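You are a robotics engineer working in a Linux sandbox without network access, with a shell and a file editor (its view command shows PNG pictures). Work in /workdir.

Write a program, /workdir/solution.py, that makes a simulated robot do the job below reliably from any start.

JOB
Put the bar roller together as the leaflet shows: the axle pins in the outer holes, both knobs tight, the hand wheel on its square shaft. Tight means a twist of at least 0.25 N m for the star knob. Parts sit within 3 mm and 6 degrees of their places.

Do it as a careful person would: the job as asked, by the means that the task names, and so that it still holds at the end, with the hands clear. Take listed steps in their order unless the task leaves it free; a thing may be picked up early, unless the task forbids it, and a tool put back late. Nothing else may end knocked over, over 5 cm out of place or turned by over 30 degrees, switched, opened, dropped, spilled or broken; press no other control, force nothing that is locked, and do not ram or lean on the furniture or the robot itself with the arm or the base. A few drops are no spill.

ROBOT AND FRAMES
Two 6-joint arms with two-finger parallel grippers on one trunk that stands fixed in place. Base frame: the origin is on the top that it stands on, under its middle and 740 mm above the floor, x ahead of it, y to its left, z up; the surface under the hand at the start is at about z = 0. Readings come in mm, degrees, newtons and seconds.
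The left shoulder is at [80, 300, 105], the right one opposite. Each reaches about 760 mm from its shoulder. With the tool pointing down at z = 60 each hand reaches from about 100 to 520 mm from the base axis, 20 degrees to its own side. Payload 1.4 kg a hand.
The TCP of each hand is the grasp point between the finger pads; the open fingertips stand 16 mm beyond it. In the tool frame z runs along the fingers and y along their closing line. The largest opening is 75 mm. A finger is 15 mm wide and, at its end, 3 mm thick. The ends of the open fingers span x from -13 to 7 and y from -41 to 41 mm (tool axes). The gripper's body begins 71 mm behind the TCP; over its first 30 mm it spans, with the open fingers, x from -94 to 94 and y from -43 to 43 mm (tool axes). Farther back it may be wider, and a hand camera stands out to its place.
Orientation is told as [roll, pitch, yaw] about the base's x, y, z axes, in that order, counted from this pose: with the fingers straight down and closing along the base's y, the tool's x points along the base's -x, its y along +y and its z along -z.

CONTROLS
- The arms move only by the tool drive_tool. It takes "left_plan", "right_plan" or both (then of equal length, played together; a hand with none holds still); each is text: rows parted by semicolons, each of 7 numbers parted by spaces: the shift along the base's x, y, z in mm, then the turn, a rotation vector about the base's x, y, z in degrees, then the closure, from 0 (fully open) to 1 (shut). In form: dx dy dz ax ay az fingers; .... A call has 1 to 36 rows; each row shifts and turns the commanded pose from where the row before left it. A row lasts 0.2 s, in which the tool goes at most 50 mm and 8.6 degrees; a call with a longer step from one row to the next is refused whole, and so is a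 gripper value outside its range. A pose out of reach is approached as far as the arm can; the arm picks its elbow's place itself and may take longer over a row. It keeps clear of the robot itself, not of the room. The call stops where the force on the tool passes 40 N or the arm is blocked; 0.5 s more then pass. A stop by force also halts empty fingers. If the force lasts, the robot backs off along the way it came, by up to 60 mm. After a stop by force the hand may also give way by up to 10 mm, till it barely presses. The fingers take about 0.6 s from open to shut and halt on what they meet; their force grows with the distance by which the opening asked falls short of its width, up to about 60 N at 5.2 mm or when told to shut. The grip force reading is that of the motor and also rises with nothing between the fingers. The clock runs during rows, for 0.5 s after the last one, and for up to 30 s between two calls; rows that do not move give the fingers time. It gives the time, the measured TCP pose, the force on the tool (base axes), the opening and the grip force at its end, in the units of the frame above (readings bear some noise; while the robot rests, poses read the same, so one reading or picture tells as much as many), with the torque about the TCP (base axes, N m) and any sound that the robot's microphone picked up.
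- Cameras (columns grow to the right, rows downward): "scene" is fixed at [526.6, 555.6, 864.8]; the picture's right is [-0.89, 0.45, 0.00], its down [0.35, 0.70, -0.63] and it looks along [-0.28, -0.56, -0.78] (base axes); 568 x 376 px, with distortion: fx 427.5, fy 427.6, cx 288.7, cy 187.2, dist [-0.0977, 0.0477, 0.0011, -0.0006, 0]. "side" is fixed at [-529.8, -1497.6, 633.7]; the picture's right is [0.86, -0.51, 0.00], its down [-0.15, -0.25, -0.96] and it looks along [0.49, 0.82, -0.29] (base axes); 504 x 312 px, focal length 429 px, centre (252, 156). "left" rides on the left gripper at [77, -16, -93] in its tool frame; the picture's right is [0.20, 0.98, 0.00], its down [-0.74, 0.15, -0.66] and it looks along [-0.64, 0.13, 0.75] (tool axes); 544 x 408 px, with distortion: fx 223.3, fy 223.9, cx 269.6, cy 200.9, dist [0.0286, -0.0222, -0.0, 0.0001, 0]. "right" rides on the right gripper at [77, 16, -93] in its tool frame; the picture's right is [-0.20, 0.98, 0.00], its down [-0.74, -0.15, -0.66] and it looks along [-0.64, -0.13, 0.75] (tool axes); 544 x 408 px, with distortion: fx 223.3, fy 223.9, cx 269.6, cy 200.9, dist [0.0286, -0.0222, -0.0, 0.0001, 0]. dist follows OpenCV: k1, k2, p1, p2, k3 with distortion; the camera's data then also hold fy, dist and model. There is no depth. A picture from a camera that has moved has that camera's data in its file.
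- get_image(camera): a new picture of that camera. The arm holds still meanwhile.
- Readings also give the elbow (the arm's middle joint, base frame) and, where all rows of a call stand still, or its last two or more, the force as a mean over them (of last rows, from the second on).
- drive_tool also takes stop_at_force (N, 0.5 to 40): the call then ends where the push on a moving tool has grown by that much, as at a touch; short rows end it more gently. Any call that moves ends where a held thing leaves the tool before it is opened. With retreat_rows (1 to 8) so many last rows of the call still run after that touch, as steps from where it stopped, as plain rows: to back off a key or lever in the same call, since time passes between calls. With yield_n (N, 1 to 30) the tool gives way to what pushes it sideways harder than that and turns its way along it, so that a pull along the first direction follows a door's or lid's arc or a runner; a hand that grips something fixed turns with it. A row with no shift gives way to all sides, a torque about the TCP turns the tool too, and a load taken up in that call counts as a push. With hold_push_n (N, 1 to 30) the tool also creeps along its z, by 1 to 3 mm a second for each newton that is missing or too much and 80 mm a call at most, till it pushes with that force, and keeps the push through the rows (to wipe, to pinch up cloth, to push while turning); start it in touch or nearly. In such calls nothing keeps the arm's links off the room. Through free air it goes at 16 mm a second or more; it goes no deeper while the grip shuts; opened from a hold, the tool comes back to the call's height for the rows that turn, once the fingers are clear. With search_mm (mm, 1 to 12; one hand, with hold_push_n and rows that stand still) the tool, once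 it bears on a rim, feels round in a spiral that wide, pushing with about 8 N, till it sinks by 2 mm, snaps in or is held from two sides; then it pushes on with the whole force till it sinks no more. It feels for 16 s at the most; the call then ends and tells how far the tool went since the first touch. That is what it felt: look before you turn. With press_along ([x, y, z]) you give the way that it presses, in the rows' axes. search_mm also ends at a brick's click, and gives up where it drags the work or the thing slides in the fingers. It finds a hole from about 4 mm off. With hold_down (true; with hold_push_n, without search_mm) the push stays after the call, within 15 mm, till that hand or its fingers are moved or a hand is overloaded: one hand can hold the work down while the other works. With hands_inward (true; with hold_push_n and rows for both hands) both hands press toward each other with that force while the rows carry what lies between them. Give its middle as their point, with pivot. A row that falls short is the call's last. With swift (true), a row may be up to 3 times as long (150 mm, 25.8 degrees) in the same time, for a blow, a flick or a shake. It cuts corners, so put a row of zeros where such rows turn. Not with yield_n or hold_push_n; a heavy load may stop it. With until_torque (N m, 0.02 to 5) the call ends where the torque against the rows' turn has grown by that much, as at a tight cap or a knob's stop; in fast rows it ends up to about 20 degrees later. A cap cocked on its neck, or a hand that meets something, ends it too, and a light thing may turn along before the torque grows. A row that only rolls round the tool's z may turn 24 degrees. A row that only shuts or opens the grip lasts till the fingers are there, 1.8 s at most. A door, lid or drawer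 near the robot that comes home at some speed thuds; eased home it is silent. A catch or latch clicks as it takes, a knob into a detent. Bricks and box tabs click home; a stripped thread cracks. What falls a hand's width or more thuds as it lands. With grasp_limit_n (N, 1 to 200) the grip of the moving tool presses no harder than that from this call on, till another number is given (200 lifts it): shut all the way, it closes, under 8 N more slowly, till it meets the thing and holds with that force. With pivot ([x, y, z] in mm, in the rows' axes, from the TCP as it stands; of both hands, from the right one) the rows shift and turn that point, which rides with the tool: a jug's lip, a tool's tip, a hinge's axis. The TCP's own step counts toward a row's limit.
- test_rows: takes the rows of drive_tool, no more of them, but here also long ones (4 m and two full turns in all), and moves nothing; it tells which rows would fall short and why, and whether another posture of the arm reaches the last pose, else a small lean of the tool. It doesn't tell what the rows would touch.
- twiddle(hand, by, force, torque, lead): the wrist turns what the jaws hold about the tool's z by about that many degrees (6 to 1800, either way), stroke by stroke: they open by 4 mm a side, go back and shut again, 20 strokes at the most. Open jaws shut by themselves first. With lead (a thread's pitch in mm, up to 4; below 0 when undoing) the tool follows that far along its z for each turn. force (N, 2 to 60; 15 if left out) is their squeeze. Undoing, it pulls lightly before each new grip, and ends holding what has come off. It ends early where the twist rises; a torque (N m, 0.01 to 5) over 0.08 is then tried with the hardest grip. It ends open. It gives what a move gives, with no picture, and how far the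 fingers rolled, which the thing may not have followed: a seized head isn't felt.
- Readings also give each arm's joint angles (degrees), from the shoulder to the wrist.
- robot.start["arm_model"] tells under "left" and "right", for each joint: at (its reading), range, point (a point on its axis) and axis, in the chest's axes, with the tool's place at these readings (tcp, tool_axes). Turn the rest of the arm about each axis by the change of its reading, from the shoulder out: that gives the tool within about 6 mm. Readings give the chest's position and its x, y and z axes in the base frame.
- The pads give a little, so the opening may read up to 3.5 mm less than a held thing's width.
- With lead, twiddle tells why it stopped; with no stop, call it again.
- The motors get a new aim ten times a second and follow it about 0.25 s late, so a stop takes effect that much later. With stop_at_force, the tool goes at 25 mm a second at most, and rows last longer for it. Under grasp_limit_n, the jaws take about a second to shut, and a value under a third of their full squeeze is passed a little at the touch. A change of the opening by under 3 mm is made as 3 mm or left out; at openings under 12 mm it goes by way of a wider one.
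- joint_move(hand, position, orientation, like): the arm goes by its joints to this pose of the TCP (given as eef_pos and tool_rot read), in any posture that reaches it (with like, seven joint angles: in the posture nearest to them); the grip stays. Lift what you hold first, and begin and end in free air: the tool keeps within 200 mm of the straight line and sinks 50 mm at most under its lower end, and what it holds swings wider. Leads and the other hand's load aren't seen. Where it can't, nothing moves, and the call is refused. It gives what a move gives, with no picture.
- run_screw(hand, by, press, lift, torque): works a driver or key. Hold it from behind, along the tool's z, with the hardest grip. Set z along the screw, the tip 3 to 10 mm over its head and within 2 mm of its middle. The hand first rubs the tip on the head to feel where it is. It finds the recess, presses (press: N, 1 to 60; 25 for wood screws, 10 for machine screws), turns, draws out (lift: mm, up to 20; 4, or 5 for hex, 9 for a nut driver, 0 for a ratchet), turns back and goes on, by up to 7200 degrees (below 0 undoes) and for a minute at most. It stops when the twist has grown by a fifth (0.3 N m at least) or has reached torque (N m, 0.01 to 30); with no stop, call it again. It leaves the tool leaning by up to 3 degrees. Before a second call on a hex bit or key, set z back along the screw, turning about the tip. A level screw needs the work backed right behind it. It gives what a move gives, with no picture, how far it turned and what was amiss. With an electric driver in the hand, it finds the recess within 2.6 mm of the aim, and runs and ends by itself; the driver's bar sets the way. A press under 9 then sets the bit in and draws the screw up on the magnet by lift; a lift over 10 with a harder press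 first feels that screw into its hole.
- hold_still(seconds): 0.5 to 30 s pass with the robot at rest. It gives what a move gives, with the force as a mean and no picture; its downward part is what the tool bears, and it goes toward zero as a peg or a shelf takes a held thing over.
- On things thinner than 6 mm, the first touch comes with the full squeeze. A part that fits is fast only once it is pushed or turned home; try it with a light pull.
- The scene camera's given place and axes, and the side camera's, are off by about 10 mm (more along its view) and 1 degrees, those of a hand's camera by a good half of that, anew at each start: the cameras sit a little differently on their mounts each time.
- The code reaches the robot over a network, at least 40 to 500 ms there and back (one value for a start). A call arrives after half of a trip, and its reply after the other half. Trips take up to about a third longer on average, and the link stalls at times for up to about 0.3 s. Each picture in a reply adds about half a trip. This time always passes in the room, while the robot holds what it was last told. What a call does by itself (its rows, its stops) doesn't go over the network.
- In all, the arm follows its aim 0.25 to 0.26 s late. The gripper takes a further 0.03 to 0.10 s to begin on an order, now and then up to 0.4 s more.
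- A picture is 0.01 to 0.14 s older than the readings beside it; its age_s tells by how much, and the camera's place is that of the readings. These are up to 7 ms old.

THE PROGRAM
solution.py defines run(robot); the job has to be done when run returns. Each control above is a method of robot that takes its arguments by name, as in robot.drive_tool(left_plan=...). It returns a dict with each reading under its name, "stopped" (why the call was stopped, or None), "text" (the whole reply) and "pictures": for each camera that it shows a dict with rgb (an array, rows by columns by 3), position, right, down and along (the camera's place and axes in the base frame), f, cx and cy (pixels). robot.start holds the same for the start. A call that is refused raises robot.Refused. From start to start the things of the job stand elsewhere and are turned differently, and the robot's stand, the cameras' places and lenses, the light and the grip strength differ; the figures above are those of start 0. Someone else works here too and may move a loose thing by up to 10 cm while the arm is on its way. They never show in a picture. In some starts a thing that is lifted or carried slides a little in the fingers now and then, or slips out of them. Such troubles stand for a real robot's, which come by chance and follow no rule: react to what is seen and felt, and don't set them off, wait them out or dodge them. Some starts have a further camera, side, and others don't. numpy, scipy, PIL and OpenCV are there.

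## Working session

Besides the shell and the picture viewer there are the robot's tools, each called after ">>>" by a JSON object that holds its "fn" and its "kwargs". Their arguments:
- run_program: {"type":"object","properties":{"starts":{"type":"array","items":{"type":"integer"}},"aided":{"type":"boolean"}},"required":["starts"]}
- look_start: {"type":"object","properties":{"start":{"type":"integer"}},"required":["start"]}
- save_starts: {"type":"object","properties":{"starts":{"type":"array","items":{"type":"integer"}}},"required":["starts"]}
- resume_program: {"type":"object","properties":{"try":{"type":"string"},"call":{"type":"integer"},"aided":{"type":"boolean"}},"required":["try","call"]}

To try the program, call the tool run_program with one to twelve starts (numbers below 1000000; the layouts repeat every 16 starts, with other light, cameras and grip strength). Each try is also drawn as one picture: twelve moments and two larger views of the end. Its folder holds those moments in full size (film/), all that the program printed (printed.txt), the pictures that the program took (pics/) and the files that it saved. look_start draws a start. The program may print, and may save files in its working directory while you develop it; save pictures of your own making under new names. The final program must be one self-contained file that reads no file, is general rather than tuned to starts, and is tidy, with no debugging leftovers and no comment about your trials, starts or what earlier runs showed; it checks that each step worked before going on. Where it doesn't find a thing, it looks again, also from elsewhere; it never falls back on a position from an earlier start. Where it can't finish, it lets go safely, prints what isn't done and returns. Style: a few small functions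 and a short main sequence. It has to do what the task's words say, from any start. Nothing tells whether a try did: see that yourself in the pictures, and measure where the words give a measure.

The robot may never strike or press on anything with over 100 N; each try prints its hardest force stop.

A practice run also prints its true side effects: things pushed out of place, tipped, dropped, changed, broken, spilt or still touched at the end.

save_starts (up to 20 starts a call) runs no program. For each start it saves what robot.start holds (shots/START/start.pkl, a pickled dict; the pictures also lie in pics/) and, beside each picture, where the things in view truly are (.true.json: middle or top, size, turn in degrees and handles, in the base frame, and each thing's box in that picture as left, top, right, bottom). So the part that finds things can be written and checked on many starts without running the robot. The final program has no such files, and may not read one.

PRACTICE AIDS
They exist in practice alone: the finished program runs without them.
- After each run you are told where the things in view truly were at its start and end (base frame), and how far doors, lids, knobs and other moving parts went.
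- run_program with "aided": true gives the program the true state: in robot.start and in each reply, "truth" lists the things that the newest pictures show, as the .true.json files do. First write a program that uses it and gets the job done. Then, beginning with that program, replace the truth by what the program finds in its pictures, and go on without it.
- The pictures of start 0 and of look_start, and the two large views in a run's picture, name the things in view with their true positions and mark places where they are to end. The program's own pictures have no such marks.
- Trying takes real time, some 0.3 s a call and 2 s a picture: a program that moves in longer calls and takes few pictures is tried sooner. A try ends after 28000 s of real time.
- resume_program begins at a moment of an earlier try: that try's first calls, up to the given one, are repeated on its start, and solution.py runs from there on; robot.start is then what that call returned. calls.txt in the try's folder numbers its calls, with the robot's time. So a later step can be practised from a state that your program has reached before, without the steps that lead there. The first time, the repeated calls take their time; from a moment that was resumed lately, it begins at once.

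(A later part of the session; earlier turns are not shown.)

View /workdir/runs/002_start1/pics/000_scene.png

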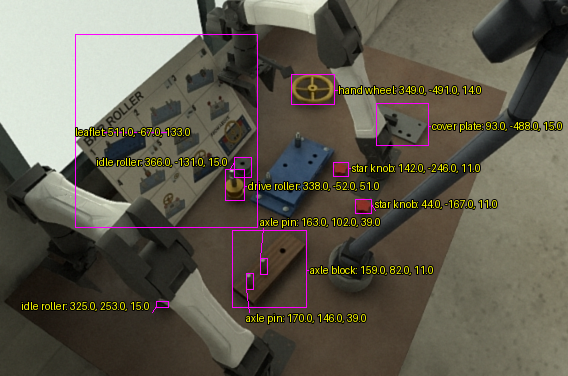

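```bash
cd /workdir && cat > solution.py <<'EOF'
import numpy as np, pickle, time
from scipy.spatial.transform import Rotation as Rot
R0=np.diag([-1.,1,-1])
def rot(rpy): return Rot.from_euler('xyz',rpy,degrees=True).as_matrix()
LOG=[]
class A:
    def __init__(s,robot):
        s.r=robot; s.last=robot.start; s.g={'left':0,'right':0}
    def pose(s,h): return np.array(s.last[h+'_eef_pos']),rot(s.last[h+'_tool_rot'])
    def go(s,h,p,rpy,g=None,**kw):
        if g is not None: s.g[h]=g
        p0,Q0=s.pose(h)
        d=np.array(p)-p0; w=Rot.from_matrix(rot(rpy)@Q0.T).as_rotvec(degrees=True)
        n=int(max(1,np.ceil(np.linalg.norm(d)/35),np.ceil(np.linalg.norm(w)/7)))
        row=' '.join(f'{x:.3f}' for x in [*(d/n),*(w/n),s.g[h]])
        s.last=s.r.drive_tool(**{h+'_plan':';'.join([row]*n+[f'0 0 0 0 0 0 {s.g[h]}']*2)},**kw)
        print('go',h,p,rpy,'->',s.last[h+'_eef_pos'],s.last[h+'_tool_rot'],s.last['stopped'],list(s.last['pictures']),s.last[h+'_contact_force'])
        return s.last
    def pic(s,c):
        r=s.r.get_image(camera=c); LOG.append((c,r,s.last)); return r
def run(robot):
    a=A(robot)
    print([m for m in dir(robot) if not m.startswith('_')])
    print(robot.start.get('truth'))
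    r=a.go('left',[380,250,260],[0,0,0]); print(r['text'])
    r=a.pic('left'); print(r['text'], list(r))
    a.go('left',[380,250,260],[0,0,0])
    a.go('left',[380,250,260],[0,0,0])
    a.go('left',[420,60,280],[0,-35,0]); a.pic('left')
    for y in (190,50,-90):
        for (x,z) in ((540,280),(490,200),(440,125)):
            a.go('left',[x,y,z],[0,-35,0]); a.pic('left')
        a.go('left',[420,y,260],[0,-35,0])
    a.go('left',[400,0,200],[0,0,0]); a.pic('left')
    a.go('left',[380,-50,140],[0,0,0]); a.pic('left')
    pickle.dump(LOG,open('log.pkl','wb'))
EOF
```

```text
(no output)
```

>>> {"fn": "run_program", "kwargs": {"starts": [0], "aided": true}}

```text
start 0: the program ran to its end; ended at 25 s after 31 calls; force stops 0; side effects: none; picture: runs/003_start0/film.png
truly, at the start (base frame, mm): axle pin middle [202.0, 240.0, 39.0], turned -108.0 degrees; idle roller middle [332.0, 253.0, 15.0], turned -156.0 degrees; axle pin middle [188.0, 198.0, 39.0], turned -108.0 degrees; idle roller middle [451.0, -20.0, 15.0], turned -103.0 degrees; drive roller middle [203.0, -19.0, 51.0], turned 80.0 degrees; cover plate middle [304.0, -359.0, 15.0], turned -91.0 degrees; hand wheel middle [577.0, -326.0, 14.0], turned -169.0 degrees; star knob middle [435.0, -130.0, 11.0], turned 54.0 degrees; star knob middle [217.0, -253.0, 11.0], turned -2.0 degrees; axle block middle [182.0, 179.0, 11.0], turned -108.0 degrees; leaflet middle [601.0, 49.0, 133.0], turned -91.0 degrees
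truly, at the end (base frame, mm): axle pin middle [202.0, 240.0, 39.0], turned -108.0 degrees; idle roller middle [332.0, 253.0, 15.0], turned -156.0 degrees; axle pin middle [188.0, 198.0, 39.0], turned -108.0 degrees; idle roller middle [451.0, -20.0, 15.0], turned -103.0 degrees; drive roller middle [203.0, -19.0, 51.0], turned 80.0 degrees; cover plate middle [304.0, -359.0, 15.0], turned -91.0 degrees; hand wheel middle [577.0, -326.0, 14.0], turned -169.0 degrees; star knob middle [435.0, -130.0, 11.0], turned 54.0 degrees; star knob middle [217.0, -253.0, 11.0], turned -2.0 degrees; leaflet middle [601.0, 49.0, 133.0], turned -91.0 degrees; axle block middle [182.0, 179.0, 11.0], turned -108.0 degrees
les: [2.3, 24.9, 0.0, 68.2, 87.0, 89.3, 2.3]
left_elbow: [191.0, 294.9, 345.1]
left hand out of reach, approached as far as the arm can: row 2 (row 2: joint 4 at its end (1 is at the shoulder); short by 20.0 mm and 0.0 degrees)
right_eef_pos: [398.3, -294.6, 120.9]
right_tool_rot: [0.7, 1.3, -0.1]
right_contact_force: [0.2, 1.0, 0.0]
right_torque: [-0.03, -0.01, -0.04]
right_opening: 75.0
right_finger_force: 0.0
right_joint angles: [0.5, 26.1, 0.0, 73.6, 81.6, 89.3, 0.6]
right_elbow: [196.1, -299.0, 341.9]
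left joints allow a turn about the tool's z of: [120.0, -120.0]
chest position: [-0.1, -0.2, 105.1]
chest axes: [[1.0, 0.0, 0.0], [0.0, 1.0, 0.0], [0.0, 0.0, 1.0]]
taken ['stopped', 'text', 'taken', 'truth', 'pictures']
go left [380, 250, 260] [0, 0, 0] -> [393.2, 282.4, 151.3] [-0.7, 0.3, 0.0] None [] [-2.0, 0.5, -2.5]
go left [380, 250, 260] [0, 0, 0] -> [392.8, 282.0, 152.1] [-0.7, 0.4, 0.0] None [] [2.2, 1.4, -0.3]
go left [420, 60, 280] [0, -35, 0] -> [413.8, 92.9, 264.4] [-1.0, -30.5, 0.4] None [] [3.1, -0.9, 2.1]
go left [540, 190, 280] [0, -35, 0] -> [456.9, 125.2, 266.5] [-0.2, -32.8, 0.6] None [] [5.7, -4.7, 5.5]
go left [490, 190, 200] [0, -35, 0] -> [485.4, 193.9, 194.7] [1.0, -33.1, -0.3] None [] [3.7, -1.6, 2.6]
go left [440, 190, 125] [0, -35, 0] -> [440.8, 189.9, 125.5] [-0.6, -35.1, -0.5] None [] [3.5, -1.5, 1.1]
go left [420, 190, 260] [0, -35, 0] -> [418.0, 189.8, 264.5] [-0.7, -36.5, 0.4] None [] [-5.1, 2.8, -7.3]
go left [540, 50, 280] [0, -35, 0] -> [475.6, 124.5, 275.0] [-1.0, -36.3, 0.2] None [] [-6.3, 3.9, -7.5]
go left [490, 50, 200] [0, -35, 0] -> [486.9, 52.2, 202.0] [0.4, -34.6, 0.0] None [] [0.4, -0.4, 1.8]
go left [440, 50, 125] [0, -35, 0] -> [445.6, 48.4, 109.8] [1.3, -33.2, -0.8] None [] [5.4, -3.2, 1.3]
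go left [420, 50, 260] [0, -35, 0] -> [418.0, 49.2, 270.1] [-1.7, -36.6, 1.0] None [] [-1.2, 3.0, -2.1]
go left [540, -90, 280] [0, -35, 0] -> [428.5, 38.9, 271.1] [-3.0, -37.7, 1.8] None [] [1.0, 0.9, -0.5]
go left [490, -90, 200] [0, -35, 0] -> [433.6, 29.6, 267.2] [-3.7, -38.2, 2.2] None [] [-5.7, 6.8, -7.1]
go left [440, -90, 125] [0, -35, 0] -> [431.9, -82.6, 119.2] [2.0, -33.4, -1.2] None [] [-3.7, 4.7, -1.3]
go left [420, -90, 260] [0, -35, 0] -> [431.9, -82.6, 119.3] [1.9, -33.4, -1.2] None [] [-2.7, 4.3, -2.0]
go left [400, 0, 200] [0, 0, 0] -> [430.4, -80.4, 124.9] [1.8, -33.3, -1.0] None [] [1.6, -0.6, 0.2]
go left [380, -50, 140] [0, 0, 0] -> [430.3, -78.8, 121.7] [2.2, -32.8, -1.2] None [] [-1.1, 0.8, -0.4]
```

```bash
cd /workdir && ls runs/003_start0 runs/003_start0/pics | head -80; head -c 3500 runs/003_start0/printed.txt | cut -c1-600; cat runs/003_start0/calls.txt | head -5 | cut -c1-300
```

```text
runs/003_start0:
calls.txt
film
film.png
log.pkl
pics
printed.txt
solution.py

runs/003_start0/pics:
000_left.json
000_left.png
000_right.json
000_right.png
000_scene.json
000_scene.png
000_side.json
000_side.png
002_left.json
002_left.png
006_left.json
006_left.png
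009_left.json
009_left.png
011_left.json
011_left.png
013_left.json
013_left.png
017_left.json
017_left.png
019_left.json
019_left.png
021_left.json
021_left.png
025_left.json
025_left.png
027_left.json
027_left.png
029_left.json
029_left.png
033_left.json
033_left.png
035_left.json
035_left.png
['Refused', 'start']
[{'name': 'axle pin', 'centre': [202.0, 240.0, 39.0], 'size': [12.0, 12.0, 68.0], 'yaw': -108.0, 'tilt': 0, 'foot_top_z': [5.0, 73.0]}, {'name': 'idle roller', 'centre': [332.0, 253.0, 15.0], 'size': [44.0, 44.0, 30.0], 'yaw': -156.0, 'tilt': 0, 'foot_top_z': [0.0, 30.0]}, {'name': 'axle pin', 'centre': [188.0, 198.0, 39.0], 'size': [12.0, 12.0, 68.0], 'yaw': -108.0, 'tilt': 0, 'foot_top_z': [5.0, 73.0]}, {'name': 'idle roller', 'centre': [451.0, -20.0, 15.0], 'size': [44.0, 44.0, 30.0], 'yaw': -103.0, 'tilt': 0, 'foot_top_z': [0.0, 30.0]}, {'name': 'drive roller', 'centre': [203.0, -19.0, 51.
go left [380, 250, 260] [0, 0, 0] -> [394.0, 282.8, 151.0] [-0.7, 0.2, 0.0] None [] [-1.9, 0.0, -2.3]
time: 1.0
left_eef_pos: [394.0, 282.8, 151.0]
left_tool_rot: [-0.7, 0.2, 0.0]
left_contact_force: [-1.9, 0.0, -2.3]
left_torque: [-0.03, -0.03, -0.04]
left_opening: 75.0
left_finger_force: 0.1
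left_joint angles: [2.3, 24.9, 0.0, 68.2, 87.0, 89.3, 2.3]
left_elbow: [191.0, 294.9, 345.1]
left hand out of reach, approached as far as the arm can: row 2 (row 2: joint 4 at its end (1 is at the shoulder); short by 20.0 mm and 0.0 degrees)
right_eef_pos: [398.3, -294.6, 120.9]
right_tool_rot: [0.7, 1.3, -0.1]
right_contact_force: [0.2, 1.0, 0.0]
right_torque: [-0.03, -0.01, -0.04]
right_opening: 75.0
right_finger_force: 0.0
right_joint angles: [0.5, 26.1, 0.0, 73.6, 81.6, 89.3, 0.6]
right_elbow: [196.1, -299.0, 341.9]
left joints allow a turn about the tool's z of: [120.0, -120.0]
chest position: [-0.1, -0.2, 105.1]
chest axes: [[1.0, 0.0, 0.0], [0.0, 1.0, 0.0], [0.0, 0.0, 1.0]]
taken ['stopped', 'text', 'taken', 'truth', 'pictures']
go left [380, 250, 260] [0, 0, 0] -> [393.2, 282.4, 151.3] [-0.7, 0.3, 0.0] None [] [-2.0, 0.5, -2.5]
go left [380, 250, 260] [0, 0, 0] -> [392.8, 282.0, 152.1] [-0.7, 0.4, 0.0] None [] [2.2, 1.4, -0.3]
go left [420, 60, 280] [0, -35, 0] -> [413.8, 92.9, 264.4] [-1.0, -30.5, 0.4] None [] [3.1, -0.9, 2.1]
go left [540, 190, 280] [0, -35, 0] -> [456.9, 125.2, 266.5] [-0.2, -32.8, 0.6] None [] [5.7, -4.7, 5.5]
go left [490, 190, 200] [0, -35, 0] -> [485.4, 193.9, 194.7] [1.0, -33.1, -0.3] None [] [3.7, -1.6, 2.6]
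go left [440, 190, 125] [0, -35, 0] -> [440.8, 189.9, 125.5] [-0.6, -35.1, -0.5] None [] [3.5, -1.5, 1.1]
go left [420, 190, 260] [0, -35, 0] -> [418.0, 189.8, 264.5] [-0.7, -36.5, 0.4] None [] [-5.1, 2.8, -7.3]
go left [540, 50, 280] [0, -35, 0] -> [475.6, 124.5, 275.0] [-1.0, -36.3, 0.2] None [] [-6.3, 3.9, -7.5]
go left [490, 50, 200] [0, -35, 0] -> [486.9, 52.2, 202.0] [0.4, -34.6, 0.0] None [] [0.4, -0.4
1 1.0 s drive_tool
2 1.1 s get_image
3 1.9 s drive_tool
4 2.7 s drive_tool
5 4.7 s drive_tool
```

View /workdir/runs/003_start0/film.png

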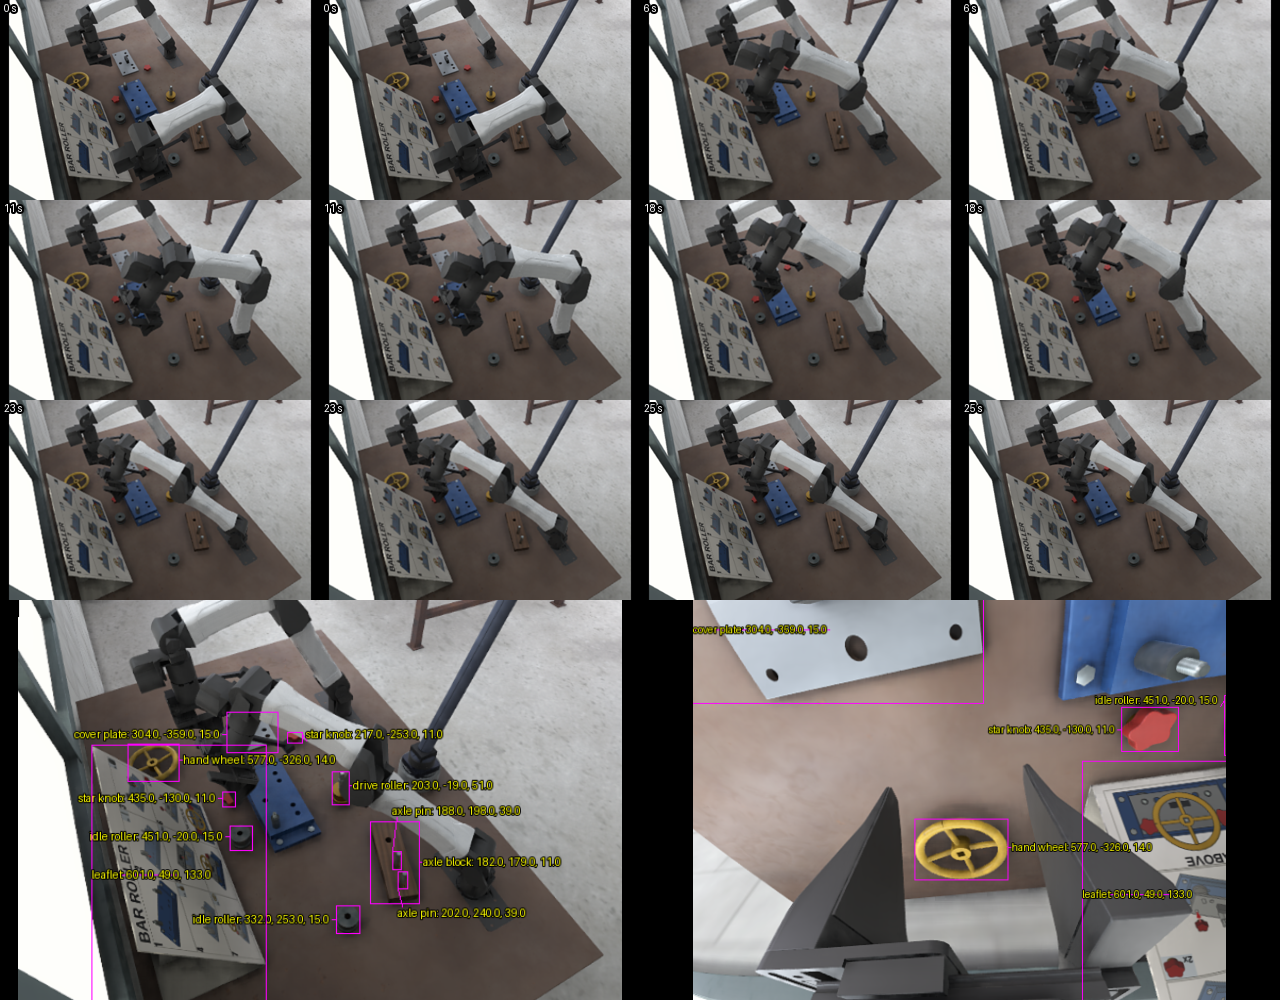

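```bash
cd /workdir && cat > mont.py <<'EOF'
import cv2, numpy as np, sys
def mont(ims,cols,scale=1,out='v/m.png',labels=None):
    ims=[cv2.imread(i) if isinstance(i,str) else i for i in ims]
    if scale!=1: ims=[cv2.resize(i,None,fx=scale,fy=scale,interpolation=cv2.INTER_CUBIC if scale>1 else cv2.INTER_AREA) for i in ims]
    H=max(i.shape[0] for i in ims);W=max(i.shape[1] for i in ims)
    rows=(len(ims)+cols-1)//cols
    o=np.zeros((H*rows,W*cols,3),np.uint8)
    for k,i in enumerate(ims):
        if i.ndim==2: i=cv2.cvtColor(i,cv2.COLOR_GRAY2BGR)
        y,x=k//cols*H,k%cols*W
        o[y:y+i.shape[0],x:x+i.shape[1]]=i
        if labels is not None: cv2.putText(o,str(labels[k]),(x+3,y+14),0,0.5,(0,255,0),1)
    cv2.imwrite(out,o)
EOF
python3 -c "
from mont import *
ims=[cv2.imread(f'runs/003_start0/pics/{n:03d}_left.png')[::-1,::-1] for n in (11,13,19,21)]
mont(ims,2,1.6)
"
```

```text
(no output)
```

View /workdir/v/m.png

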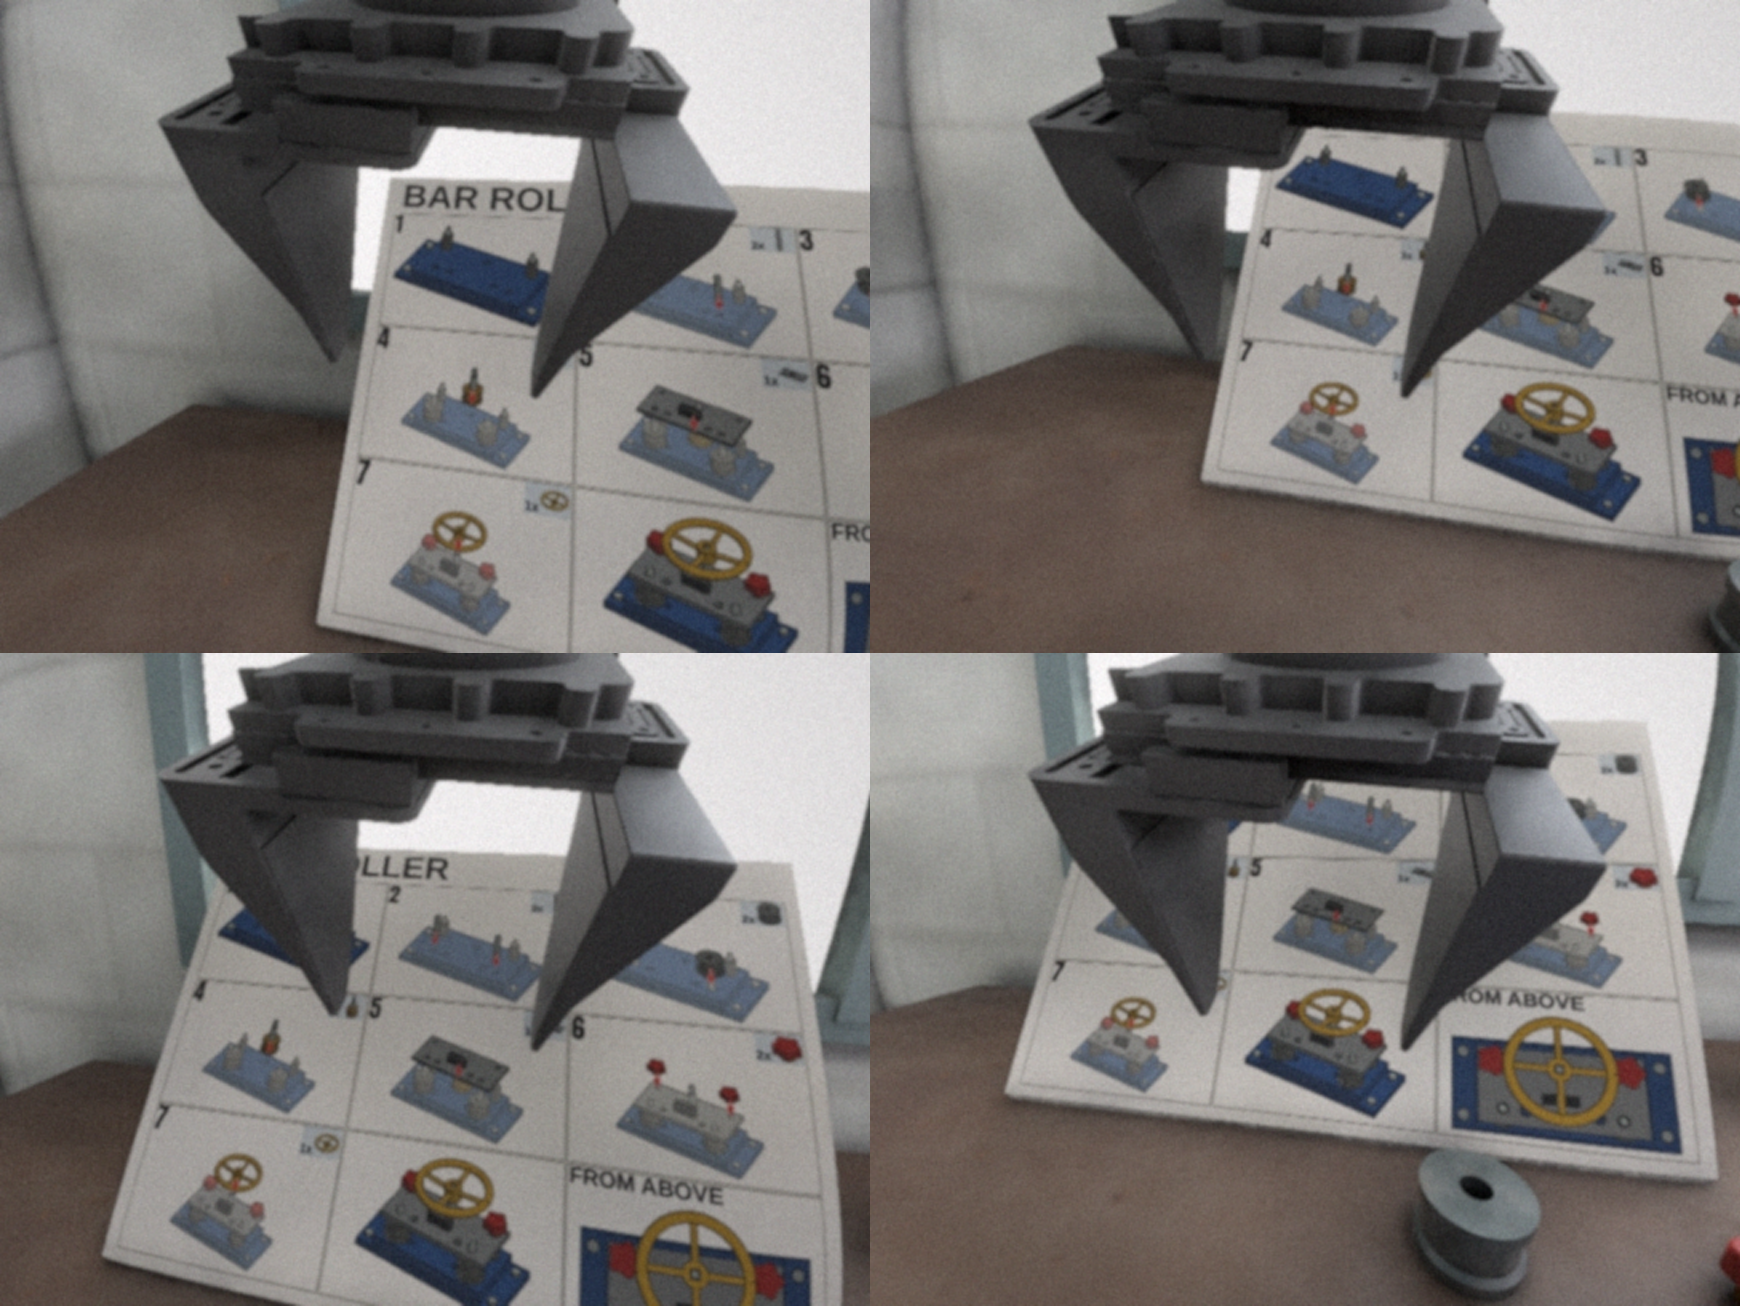

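```bash
cd /workdir && cat > kin.py <<'EOF'
import numpy as np
from scipy.spatial.transform import Rotation as Rot
DOWN=np.diag([-1.,1,-1])
def rpy2R(rpy): return Rot.from_euler('xyz',rpy,degrees=True).as_matrix()@DOWN
def R2rpy(R): return Rot.from_matrix(R@DOWN).as_euler('xyz',degrees=True)
def expm(w):
    t=np.linalg.norm(w)
    if t<1e-12: return np.eye(3)
    k=w/t; K=np.array([[0,-k[2],k[1]],[k[2],0,-k[0]],[-k[1],k[0],0]])
    return np.eye(3)+np.sin(t)*K+(1-np.cos(t))*K@K
def logm(R): return Rot.from_matrix(R).as_rotvec()
J=[0,1,3,4,5,6]
class Kin:
    def __init__(s,start,h):
        m=start['arm_model'][h]; c=np.array(start['chest position'])
        s.q0=np.radians(np.array(m['at'])[J]); s.lim=np.radians(np.array(m['range'])[J])
        s.pt=np.array(m['point'])[J]+np.array([0,0,105.]); a=np.array(m['axis'])[J]; s.ax=a/np.linalg.norm(a,axis=1)[:,None]
        s.p=np.array(m['tcp'])+np.array([0,0,105.]); u,_,v=np.linalg.svd(np.array(m['tool_axes']).T); s.R=u@v
    def fk(s,q,full=False):
        R=np.eye(3); t=np.zeros(3); P=[];A=[]
        for i in range(6):
            P.append(R@s.pt[i]+t); A.append(R@s.ax[i])
            E=expm(s.ax[i]*(q[i]-s.q0[i])); t=t+R@(s.pt[i]-E@s.pt[i]); R=R@E
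        p=R@s.p+t; R=R@s.R
        if not full: return p,R
        P=np.array(P);A=np.array(A)
        return p,R,P,A
    def jac(s,q):
        p,R,P,A=s.fk(q,True)
        return p,R,np.vstack([np.cross(A,p-P).T,A.T])
    def ik(s,p,R,q=None,it=60):
        if q is None:
            q=s.q0.copy(); q[0]+=np.arctan2(p[1]-s.pt[0][1],p[0]-s.pt[0][0])*s.ax[0][2]
        q=q.copy(); W=np.array([1,1,1,200,200,200.])
        for _ in range(it):
            p1,R1,Jm=s.jac(q); e=np.r_[p-p1,logm(R@R1.T)]*W
            if np.linalg.norm(e)<0.01: break
            Jm=Jm*W[:,None]; d=np.linalg.solve(Jm.T@Jm+25*np.eye(6),Jm.T@e)
            q+=d*min(1,0.4/np.abs(d).max())
        return q,np.linalg.norm(e)
EOF
python3 -c "
from kin import *
import pickle
np.set_printoptions(precision=2,suppress=True,linewidth=150)
s=pickle.load(open('shots/0/start.pkl','rb'));k=Kin(s,'left')
for c,r,l in pickle.load(open('runs/003_start0/log.pkl','rb')):
    q=np.radians(np.array(l['left_joint angles'])[J]);p,R=k.fk(q)
    R1=rpy2R(l['left_tool_rot']); pic=r['pictures']['left']
    C=np.array([pic['right'],pic['down'],pic['along']]).T
    print(np.degrees(q),p-l['left_eef_pos'],np.degrees(logm(R@R1.T)),R1.T@(pic['position']-np.array(l['left_eef_pos'])),(R1.T@C)[:,2]*100)
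print(k.pt,k.ax)
"
```

```text
[ 2.3 24.9 68.2 87.  89.3  2.3] [ 0.26 -0.03 -0.03] [ 0.   -0.08 -0.01] [ 77.12 -16.12 -91.74] [-64.27  13.31  75.45]
[ 33.6  26.2  39.8  87.4 105.6  30. ] [0.21 0.13 0.29] [-0.04 -0.03 -0.04] [ 77.69 -16.02 -92.27] [-64.21  13.18  75.51]
[ 26.9  31.1  32.4  86.6 104.3  23.6] [ 0.36  0.16 -0.05] [-0.03 -0.06 -0.02] [ 78.09 -15.71 -91.55] [-64.08  13.27  75.61]
[16.3 18.7 70.  59.5 99.6 13.5] [ 0.11 -0.   -0.26] [ 0.01  0.04 -0.06] [ 77.81 -16.   -91.72] [-64.3   13.2   75.44]
[ 18.6   5.7 102.5  37.9  99.7  14.9] [ 0.09 -0.3  -0.05] [ 0.01 -0.   -0.05] [ 77.91 -16.19 -92.24] [-64.27  13.33  75.45]
[ 26.1  34.1  26.4  85.7 104.3  21.7] [ 0.34 -0.1   0.09] [-0.06 -0.06  0.07] [ 78.67 -16.27 -90.52] [-63.8   13.38  75.84]
[ 34.   38.6  37.6  74.2 108.9  29.2] [ 0.27  0.12 -0.03] [-0.05 -0.05  0.09] [ 78.02 -16.06 -91.48] [-64.22  13.34  75.48]
[ 37.6  25.2  79.7  48.2 110.3  32.3] [-0.05 -0.36 -0.05] [ 0.04 -0.02  0.02] [ 77.8  -16.23 -91.81] [-64.24  13.41  75.45]
[ 40.2  34.   27.9  86.3 111.7  34.7] [-0.11 -0.21  0.05] [-0.02 -0.05 -0.04] [ 77.99 -15.83 -92.18] [-64.28  13.27  75.44]
[ 40.7  36.   25.7  86.  111.9  35.2] [-0.45  0.19  0.28] [ 0.01  0.   -0.01] [ 78.17 -16.32 -92.21] [-64.27  13.26  75.46]
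[ 50.7  58.5  19.9  80.  116.1  45. ] [-0.36  0.01  0.05] [-0.02  0.06 -0.05] [ 78.11 -15.92 -92.01] [-64.22  13.24  75.51]
[ 50.6  59.4  16.6  82.3 116.   45.1] [ 0.22 -0.14  0.28] [-0.04 -0.03  0.01] [ 77.61 -16.03 -91.85] [-64.25  13.37  75.46]
[ 50.5  58.8  18.4  81.7 115.8  45.1] [-0.34 -0.38  0.4 ] [-0.04 -0.    0.02] [ 77.74 -16.28 -92.19] [-64.22  13.34  75.48]
[[ 60.  300.   64.1]
 [ 80.  299.8 105. ]
 [191.5 299.  344.3]
 [443.5 297.  355.8]
 [482.6 296.7 281.6]
 [443.  296.6 246.5]] [[ 0.    0.   -1.  ]
 [ 0.01  1.    0.  ]
 [ 0.01  1.    0.  ]
 [ 0.01  1.    0.  ]
 [ 1.   -0.01 -0.01]
 [ 0.01  0.01  1.  ]]
```

```bash
cd /workdir && cat > devlib.py <<'EOF'
import pickle
LOG=[]
def Rz(a): return expm(np.array([0,0,np.radians(a)]))
def Ry(a): return expm(np.array([0,np.radians(a),0]))
class Arm:
    def __init__(s,robot,h):
        s.r=robot; s.h=h; s.k=Kin(robot.start,h); s.last=robot.start; s.g=0
        s.cp,s.cR=s.read(); s.cq=s.q()
    def read(s): return np.array(s.last[s.h+'_eef_pos']),rpy2R(s.last[s.h+'_tool_rot'])
    def q(s): return np.radians(np.array(s.last[s.h+'_joint angles'])[J])
    def att(s,p,tilt,roll=0):
        az=np.degrees(np.arctan2(p[1]-s.k.pt[0][1],p[0]-s.k.pt[0][0]))
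        return Rz(az)@Ry(-tilt)@Rz(roll)@DOWN
    def ok(s,p,R):
        q,e=s.k.ik(np.array(p,float),R)
        return e<0.5 and (q>s.k.lim[:,0]+0.05).all() and (q<s.k.lim[:,1]-0.05).all()
    def rows(s,poses,still=2,**kw):
        out=[]
        for p,R in poses:
            out.append(' '.join(f'{x:.3f}' for x in [*(p-s.cp),*np.degrees(logm(R@s.cR.T)),s.g])); s.cp,s.cR=p,R
        out+=[f'0 0 0 0 0 0 {s.g}']*still
        for i in range(0,len(out),36):
            s.last=s.r.drive_tool(**{s.h+'_plan':';'.join(out[i:i+36])},**kw)
        t=[l for l in s.last['text'].split('\n') if ':' not in l or 'reach' in l or 'stop' in l]
        if t or s.last['stopped']: print(t,s.last['stopped'])
        return s.last
    def go(s,p,R,v=35,w=7,**kw):
        p=np.array(p,float)
        q0,_=s.k.ik(s.cp,s.cR,s.q()); q1,_=s.k.ik(p,R)
        n=1
        while True:
            P=[s.k.fk(q0+(q1-q0)*i/n) for i in range(n+1)]
            if all(np.linalg.norm(a[0]-b[0])<v and np.degrees(np.linalg.norm(logm(a[1]@b[1].T)))<w for a,b in zip(P,P[1:])): break
            n+=1
        return s.rows(P[1:],**kw)
    def line(s,d,v=10,**kw):
        d=np.array(d,float); n=int(np.ceil(max(np.linalg.norm(d)/v,1e-3)))
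        return s.rows([(s.cp+d*(i+1)/n,s.cR) for i in range(n)],**kw)
    def pic(s,c=None,tag=''):
        c=c or s.h
        r=s.r.get_image(camera=c); LOG.append(dict(cam=c,tag=tag,pic=r['pictures'][c],truth=r.get('truth'),read={k:v for k,v in s.last.items() if k not in('pictures','text')},cmd=(s.cp,s.cR),h=s.h)); return r
    def show(s,t=''):
        p,R=s.read(); q,_=s.k.ik(s.cp,s.cR,s.q())
        print(t,'pos',p,'err',np.round(p-s.cp,1),np.round(np.degrees(logm(R@s.cR.T)),1),'dq',np.round(np.degrees(s.q()-q),1),'F',s.last[s.h+'_contact_force'])
def save(robot): pickle.dump((robot.start,LOG),open('log.pkl','wb'))
EOF
cat > exp.py <<'EOF'
def run(robot):
    np.set_printoptions(precision=2,suppress=True,linewidth=170)
    rng=np.random.default_rng(1)
    B=np.array([335,-80,25.])
    for h in ('left','right'):
        a=Arm(robot,h); home=(a.cp.copy(),a.cR.copy())
        p=np.array([300,300 if h=='left' else -300,170.]); a.go(p,a.att(p,10)); a.show('up'); up=p
        n=0
        while n<22:
            tilt=rng.uniform(-5,35); roll=rng.uniform(-70,70)*(n%2); z=rng.uniform(125,200)
            p=np.array([B[0],B[1],z]); R=a.att(p,tilt,roll)
            ray=R@np.array([-np.sin(np.radians(14)),0.1*(1 if h=='left' else -1),np.cos(np.radians(14))]); cam=R@np.array([77,-16 if h=='left' else 16,-93])
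            hit=p+cam+ray*(B[2]-z-cam[2])/ray[2]; p[:2]+=B[:2]-hit[:2]+rng.uniform(-15,15,2)
            if not a.ok(p,R) or p[0]>470: continue
            a.go(p,R); a.show(f'{h} {n} t{tilt:.0f} r{roll:.0f}'); a.pic(tag='base'); n+=1
        p=np.array([B[0],B[1],130]); a.go(p,a.att(p,25)); a.show('start')
        if h=='left':
            for k in range(2): a.rows([]); a.show('still')
            for ax in range(3):
                for d in (1,1,1,2,2,2,4,-1,-1,-1,-2,-2,-2,-4):
                    a.line(np.eye(3)[ax]*d,still=0); a.show(f'ax{ax} {d}')
        a.go(up,a.att(up,10))
    save(robot)
EOF
cat kin.py devlib.py exp.py > solution.py
```

```text
(no output)
```

>>> {"fn": "run_program", "kwargs": {"starts": [0], "aided": true}}

```text
start 0: the program ran to its end; ended at 154 s after 138 calls; force stops 0; side effects: none; picture: runs/004_start0/film.png
truly, at the start (base frame, mm): axle pin middle [202.0, 240.0, 39.0], turned -108.0 degrees; idle roller middle [332.0, 253.0, 15.0], turned -156.0 degrees; axle pin middle [188.0, 198.0, 39.0], turned -108.0 degrees; idle roller middle [451.0, -20.0, 15.0], turned -103.0 degrees; drive roller middle [203.0, -19.0, 51.0], turned 80.0 degrees; cover plate middle [304.0, -359.0, 15.0], turned -91.0 degrees; hand wheel middle [577.0, -326.0, 14.0], turned -169.0 degrees; star knob middle [435.0, -130.0, 11.0], turned 54.0 degrees; star knob middle [217.0, -253.0, 11.0], turned -2.0 degrees; axle block middle [182.0, 179.0, 11.0], turned -108.0 degrees; leaflet middle [601.0, 49.0, 133.0], turned -91.0 degrees
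truly, at the end (base frame, mm): axle pin middle [202.0, 240.0, 39.0], turned -108.0 degrees; idle roller middle [332.0, 253.0, 15.0], turned -156.0 degrees; axle pin middle [188.0, 198.0, 39.0], turned -108.0 degrees; idle roller middle [451.0, -20.0, 15.0], turned -103.0 degrees; drive roller middle [203.0, -19.0, 51.0], turned 80.0 degrees; cover plate middle [304.0, -359.0, 15.0], turned -91.0 degrees; hand wheel middle [577.0, -326.0, 14.0], turned -169.0 degrees; star knob middle [435.0, -130.0, 11.0], turned 54.0 degrees; star knob middle [217.0, -253.0, 11.0], turned -2.0 degrees; axle block middle [182.0, 179.0, 11.0], turned -108.0 degrees; leaflet middle [601.0, 49.0, 133.0], turned -91.0 degrees
[312.4 -69.1 148.9] err [-0.  -0.2  0.2] [ 0.6  0.2 -0.7] dq [-0.3 -0.3  0.4 -0.3 -0.5  0.5] F [-2.5, -1.9, -2.9]
right 5 t14 r-57 pos [ 333.3 -112.5  169.5] err [ 3.4  0.6 -2.9] [-0.6 -0.3  0.6] dq [ 0.2  0.9 -0.4 -0.3  0.5 -0.7] F [2.0, 2.1, 1.3]
right 6 t27 r0 pos [ 269.8 -112.8  192.6] err [-0.9  0.6 -1. ] [ 0.1  1.  -0.3] dq [-0.3  0.6 -0.4  0.6 -0.6  0.4] F [3.3, 1.0, 3.2]
right 7 t2 r-67 pos [372.4 -87.1 131.5] err [-0.9 -0.5  1.6] [-0.2 -0.7  0.6] dq [ 0.2 -0.6  0.6 -0.4  0.5 -0.4] F [-5.6, -2.7, -3.1]
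right 8 t33 r-0 pos [ 241.  -136.   181.6] err [-2.4  1.2 -0. ] [ 0.   0.9 -0.2] dq [ 0.2  0.4 -0.5  0.7 -0.3  0.8] F [2.7, 2.1, 1.3]
right 9 t6 r7 pos [330.6 -71.1 168.3] err [0.1 1.5 1.5] [-0.3 -0.8 -0. ] dq [ 0.5 -0.  -0.2 -0.1  0.8  0.5] F [-5.1, -3.7, -3.0]
right 10 t18 r0 pos [324.8 -99.8 160.2] err [1.9 1.7 0.8] [-1.   0.   0.4] dq [ 0.4  1.1 -1.5  1.   0.7 -0.2] F [2.8, 3.4, 1.6]
right 11 t10 r8 pos [311.7 -81.6 172.8] err [-0.5 -0.5  1.3] [ 0.6 -0.2 -0.5] dq [-0.1 -0.6  0.6 -0.4 -0.2  0.4] F [-2.8, -3.3, -3.7]
right 12 t33 r0 pos [ 256.3 -131.3  170.8] err [1.1 2.3 1.9] [-0.4  0.5  0.9] dq [ 0.1  1.1 -1.3  0.7 -0.5 -0.8] F [1.7, 3.0, 2.4]
right 13 t28 r34 pos [298.7 -81.7 133.1] err [-4.1 -2.5 -1.4] [-0.1  0.8 -0.6] dq [ 0.  -0.4  0.5  0.5 -0.2  0.8] F [-0.9, -3.5, -2.7]
right 14 t16 r-0 pos [305.5 -79.5 166.4] err [ 0.2 -1.3  0.8] [-0.2 -0.8  0.4] dq [ 0.1 -0.6  0.6 -0.5  0.5 -0.6] F [-2.7, -0.9, -2.6]
right 15 t6 r58 pos [308.2 -83.6 164.4] err [ 0.7 -2.7  0.8] [ 0.2 -0.5 -1. ] dq [-0.3 -0.6  0.7 -0.5  0.3  0.6] F [-2.7, -3.4, -2.8]
right 16 t14 r-0 pos [313.7 -99.  169.5] err [-0.2  0.6 -2.2] [-0.9  0.2  0.7] dq [ 0.4  0.6 -0.2  0.3  0.5 -0.4] F [2.8, 2.9, 2.7]
right 17 t28 r-63 pos [ 291.6 -114.5  185.9] err [-0.  -0.6 -1.2] [-1.   0.3  0.3] dq [ 0.3  0.7 -0.7  0.8  0.7 -0.4] F [2.6, 2.3, 1.9]
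right 18 t22 r-0 pos [302.9 -90.  157.8] err [-1.3 -0.5 -0.3] [ 0.7  0.1 -0.6] dq [-0.2 -0.6  0.8 -0.4 -0.4  0.5] F [-2.0, -2.6, -2.6]
right 19 t10 r25 pos [320.6 -66.6 141. ] err [-0.8 -0.3  0.7] [ 1.  -0.3 -0.8] dq [-0.2 -1.   1.1 -0.9 -0.4  0.6] F [-2.7, -4.3, -2.7]
right 20 t12 r-0 pos [313.6 -75.6 191.5] err [ 0.6  1.9 -5.9] [-0.6  0.6  0.5] dq [ 0.2  0.9  0.2 -0.2  0.1 -0.3] F [-1.0, 0.4, -2.5]
right 21 t9 r62 pos [317.2 -94.4 184.5] err [ 1.2  0.4 -1.4] [-0.2  0.7 -0.7] dq [-0.2  0.9 -0.8  0.5 -0.3  0.5] F [3.2, 3.5, 2.4]
start pos [334.9 -78.6 127.8] err [-0.1  1.4 -2.2] [-0.9  0.4  0.3] dq [ 0.4  0.9 -0.7  0.7  0.5 -0.1] F [5.6, 4.9, 2.8]
```

```bash
cd /workdir && sed -n '24,68p' runs/004_start0/printed.txt | cut -c1-140; python3 -c "
from mont import *
import pickle
s,L=pickle.load(open('runs/004_start0/log.pkl','rb'))
mont([L[i]['pic']['rgb'][:,:,::-1].copy() for i in (0,1,3,22,25,29,35,37,41)],3)
"
```

```text
start pos [334.7 -79.4 132.2] err [-0.3  0.6  2.2] [-0.1 -0.9 -0.3] dq [ 0.2 -0.7  0.8 -0.6  0.5 -0.3] F [-5.2, 7.1, -4.7]
still pos [335.  -79.7 132.1] err [0.  0.3 2.1] [-0.1 -0.9 -0.2] dq [ 0.2 -0.6  0.7 -0.7  0.6 -0.3] F [-3.7, 5.0, -2.7]
still pos [335.  -79.7 132.1] err [0.  0.3 2.1] [-0.1 -0.9 -0.2] dq [ 0.2 -0.6  0.7 -0.7  0.6 -0.3] F [-4.0, 5.3, -2.6]
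ax0 1 pos [335.5 -79.2 132. ] err [-0.5  0.8  2. ] [-0.1 -0.9 -0.2] dq [ 0.2 -0.8  1.  -0.8  0.6 -0.2] F [-3.7, 3.9, -3.3]
ax0 1 pos [336.8 -79.6 132.2] err [-0.2  0.4  2.2] [-0.1 -0.9 -0.1] dq [ 0.2 -0.8  0.9 -0.7  0.6 -0.1] F [-3.4, 5.0, -3.7]
ax0 1 pos [337.  -79.6 132.2] err [-1.   0.4  2.2] [-0.1 -0.9 -0.1] dq [ 0.3 -0.9  1.2 -0.8  0.6 -0. ] F [-3.6, 5.1, -3.5]
ax0 2 pos [339.6 -79.9 133.5] err [-0.4  0.1  3.5] [-0.2 -0.8  0.2] dq [ 0.2 -0.9  0.7 -0.6  0.6  0.1] F [-4.0, 5.4, -1.7]
ax0 2 pos [341.1 -79.6 133.2] err [-0.9  0.4  3.2] [-0.4 -0.8  0.2] dq [ 0.2 -0.9  0.9 -0.7  0.6  0.3] F [-4.7, 4.6, -2.1]
ax0 2 pos [343.3 -79.4 133.8] err [-0.7  0.6  3.8] [-0.4 -0.8  0.4] dq [ 0.1 -1.1  1.  -0.6  0.6  0.3] F [-0.3, -1.1, 0.0]
ax0 4 pos [347.4 -79.  132.6] err [-0.6  1.   2.6] [-0.3 -0.6  0.5] dq [ 0.1 -1.1  1.2 -0.7  0.6  0.4] F [-5.8, 5.2, -3.1]
ax0 -1 pos [347.3 -79.3 133. ] err [0.3 0.7 3. ] [-0.4 -0.7  0.5] dq [ 0.  -0.9  0.8 -0.6  0.5  0.4] F [-3.9, 5.6, -3.2]
ax0 -1 pos [346.8 -79.4 133.3] err [0.8 0.6 3.3] [-0.4 -0.7  0.5] dq [ 0.  -0.7  0.4 -0.5  0.5  0.3] F [-1.1, 3.0, -1.0]
ax0 -1 pos [346.6 -79.5 133.3] err [1.6 0.5 3.3] [-0.4 -0.7  0.5] dq [-0.1 -0.5  0.1 -0.4  0.4  0.2] F [-2.8, 2.8, -0.9]
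ax0 -2 pos [346.1 -79.9 133.2] err [3.1 0.1 3.2] [-0.3 -0.6  0.4] dq [-0.2 -0.2 -0.3 -0.2  0.4  0.1] F [1.1, -2.2, 2.4]
ax0 -2 pos [344.  -78.5 129.6] err [ 3.   1.5 -0.4] [ 0.2 -0.3  0.3] dq [-0.3  0.2 -0.2 -0.   0.4 -0.1] F [3.1, -4.6, 1.6]
ax0 -2 pos [342.6 -78.4 128.1] err [ 3.6  1.6 -1.9] [ 0.5 -0.1  0.2] dq [-0.4  0.5 -0.5  0.3  0.3 -0.3] F [3.6, -3.8, 2.2]
ax0 -4 pos [336.5 -77.1 121.4] err [ 1.5  2.9 -8.6] [1.4 0.7 0. ] dq [-0.3  1.1  0.   0.5  0.1 -0.4] F [4.3, -6.5, 3.0]
ax1 1 pos [335.5 -75.9 122.2] err [ 0.5  3.1 -7.8] [1.3 0.6 0. ] dq [-0.2  0.8  0.1  0.5  0.1 -0.3] F [4.6, -5.9, 1.1]
ax1 1 pos [335.4 -75.4 122.4] err [ 0.4  2.6 -7.6] [1.3 0.6 0. ] dq [-0.2  0.9 -0.1  0.6  0.2 -0.3] F [4.3, -4.4, 3.1]
ax1 1 pos [335.3 -74.9 122.7] err [ 0.3  2.1 -7.3] [1.4 0.7 0. ] dq [-0.1  1.  -0.3  0.7  0.2 -0.2] F [4.2, -5.0, 2.9]
ax1 2 pos [334.9 -73.9 123.4] err [-0.1  1.1 -6.6] [1.2 0.5 0. ] dq [-0.   1.1 -0.4  0.6  0.3 -0.1] F [6.7, -7.6, 4.3]
ax1 2 pos [335.2 -71.5 123.6] err [ 0.2  1.5 -6.4] [1.2 0.6 0.2] dq [-0.1  1.  -0.3  0.7  0.2  0.1] F [7.5, -10.0, 3.5]
ax1 2 pos [334.3 -70.  122.9] err [-0.7  1.  -7.1] [1.2 0.6 0.2] dq [ 0.1  0.9 -0.1  0.5  0.3  0.2] F [5.1, -7.4, 2.8]
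ax1 4 pos [333.  -65.4 123.2] err [-2.   1.6 -6.8] [1.2 0.5 0.3] dq [0.2 0.7 0.2 0.4 0.4 0.4] F [3.5, -5.7, 1.5]
ax1 -1 pos [332.8 -65.5 122.9] err [-2.2  2.5 -7.1] [1.3 0.6 0.3] dq [0.1 0.6 0.4 0.4 0.5 0.3] F [-0.9, 0.8, -2.1]
ax1 -1 pos [332.9 -65.5 122.9] err [-2.1  3.5 -7.1] [1.3 0.6 0.3] dq [0.1 0.4 0.7 0.2 0.4 0.3] F [-0.6, -0.4, -1.4]
ax1 -1 pos [334.3 -67.5 126.2] err [-0.7  2.5 -3.8] [0.8 0.3 0.3] dq [-0.   0.2  0.5  0.1  0.3  0.2] F [-0.4, -0.7, -0.3]
ax1 -2 pos [333.8 -68.2 126. ] err [-1.2  3.8 -4. ] [0.8 0.3 0.3] dq [-0.1 -0.3  1.1 -0.1  0.4  0.1] F [-2.1, 2.7, -2.4]
ax1 -2 pos [335.2 -71.4 130.9] err [0.2 2.6 0.9] [ 0.1 -0.3  0.2] dq [-0.1 -0.6  0.8 -0.3  0.3 -0.1] F [-6.0, 9.2, -4.2]
ax1 -2 pos [335.8 -73.  132.3] err [0.8 3.  2.3] [-0.2 -0.5  0.1] dq [-0.2 -0.9  1.  -0.5  0.2 -0.1] F [-3.1, 5.9, -1.3]
ax1 -4 pos [337.5 -77.6 132.3] err [2.5 2.4 2.3] [-0.4 -0.6  0.1] dq [-0.4 -0.8  0.9 -0.8  0.1 -0.3] F [-3.6, 6.2, -3.5]
ax2 1 pos [336.9 -77.9 133.3] err [1.9 2.1 2.3] [-0.4 -0.6  0. ] dq [-0.3 -0.9  0.9 -0.7  0.1 -0.3] F [-4.4, 5.5, -1.7]
ax2 1 pos [336.5 -77.4 133.3] err [1.5 2.6 1.3] [-0.3 -0.4 -0. ] dq [-0.3 -0.9  1.2 -0.9  0.1 -0.3] F [-3.0, 5.3, -2.7]
ax2 1 pos [336.8 -78.2 135.6] err [1.8 1.8 2.6] [-0.5 -0.6 -0. ] dq [-0.2 -0.8  0.8 -0.7  0.1 -0.3] F [-4.2, 5.1, -3.5]
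ax2 2 pos [336.6 -77.7 137.4] err [1.6 2.3 2.4] [-0.4 -0.5 -0. ] dq [-0.2 -0.9  1.  -0.7  0.1 -0.3] F [-1.9, 5.8, -3.0]
ax2 2 pos [336.8 -78.6 139.8] err [1.8 1.4 2.8] [-0.5 -0.6 -0. ] dq [-0.2 -0.8  0.7 -0.7  0.1 -0.3] F [0.5, -0.1, 0.1]
ax2 2 pos [336.3 -78.1 141.2] err [1.3 1.9 2.2] [-0.4 -0.5 -0. ] dq [-0.2 -0.8  0.8 -0.7  0.1 -0.3] F [-3.5, 5.9, -2.9]
ax2 4 pos [336.7 -78.4 145.7] err [1.7 1.6 2.7] [-0.5 -0.6 -0. ] dq [-0.2 -0.8  0.8 -0.7  0.1 -0.3] F [-3.3, 5.0, -3.9]
ax2 -1 pos [336.7 -78.8 145.3] err [1.7 1.2 3.3] [-0.5 -0.6 -0. ] dq [-0.2 -0.6  0.5 -0.5  0.1 -0.3] F [-3.3, 6.2, -3.9]
ax2 -1 pos [336.6 -78.9 145.4] err [1.6 1.1 4.4] [-0.5 -0.6 -0. ] dq [-0.2 -0.6  0.2 -0.2  0.1 -0.3] F [0.6, 0.1, 0.7]
ax2 -1 pos [336.5 -78.9 145.3] err [1.5 1.1 5.3] [-0.5 -0.6 -0. ] dq [-0.2 -0.5 -0.2  0.1  0.1 -0.3] F [-0.1, 0.7, 0.4]
ax2 -2 pos [335.8 -77.6 142.7] err [0.8 2.4 4.7] [-0.1 -0.3 -0. ] dq [-0.2 -0.4 -0.4  0.6  0.1 -0.3] F [1.8, -1.9, 1.8]
ax2 -2 pos [335.2 -77.3 140.2] err [0.2 2.7 4.2] [ 0.1 -0.1 -0. ] dq [-0.2 -0.4 -0.4  0.8  0.1 -0.3] F [3.9, -6.1, 3.8]
ax2 -2 pos [335.3 -77.4 137.8] err [0.3 2.6 3.8] [ 0.2 -0.1 -0. ] dq [-0.2 -0.2 -0.5  0.8  0.1 -0.2] F [2.4, -1.6, 2.4]
ax2 -4 pos [335.4 -77.1 131.7] err [0.4 2.9 1.7] [ 0.4  0.1 -0. ] dq [-0.2 -0.  -0.4  0.8  0.1 -0.3] F [1.1, -1.4, 3.6]
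```

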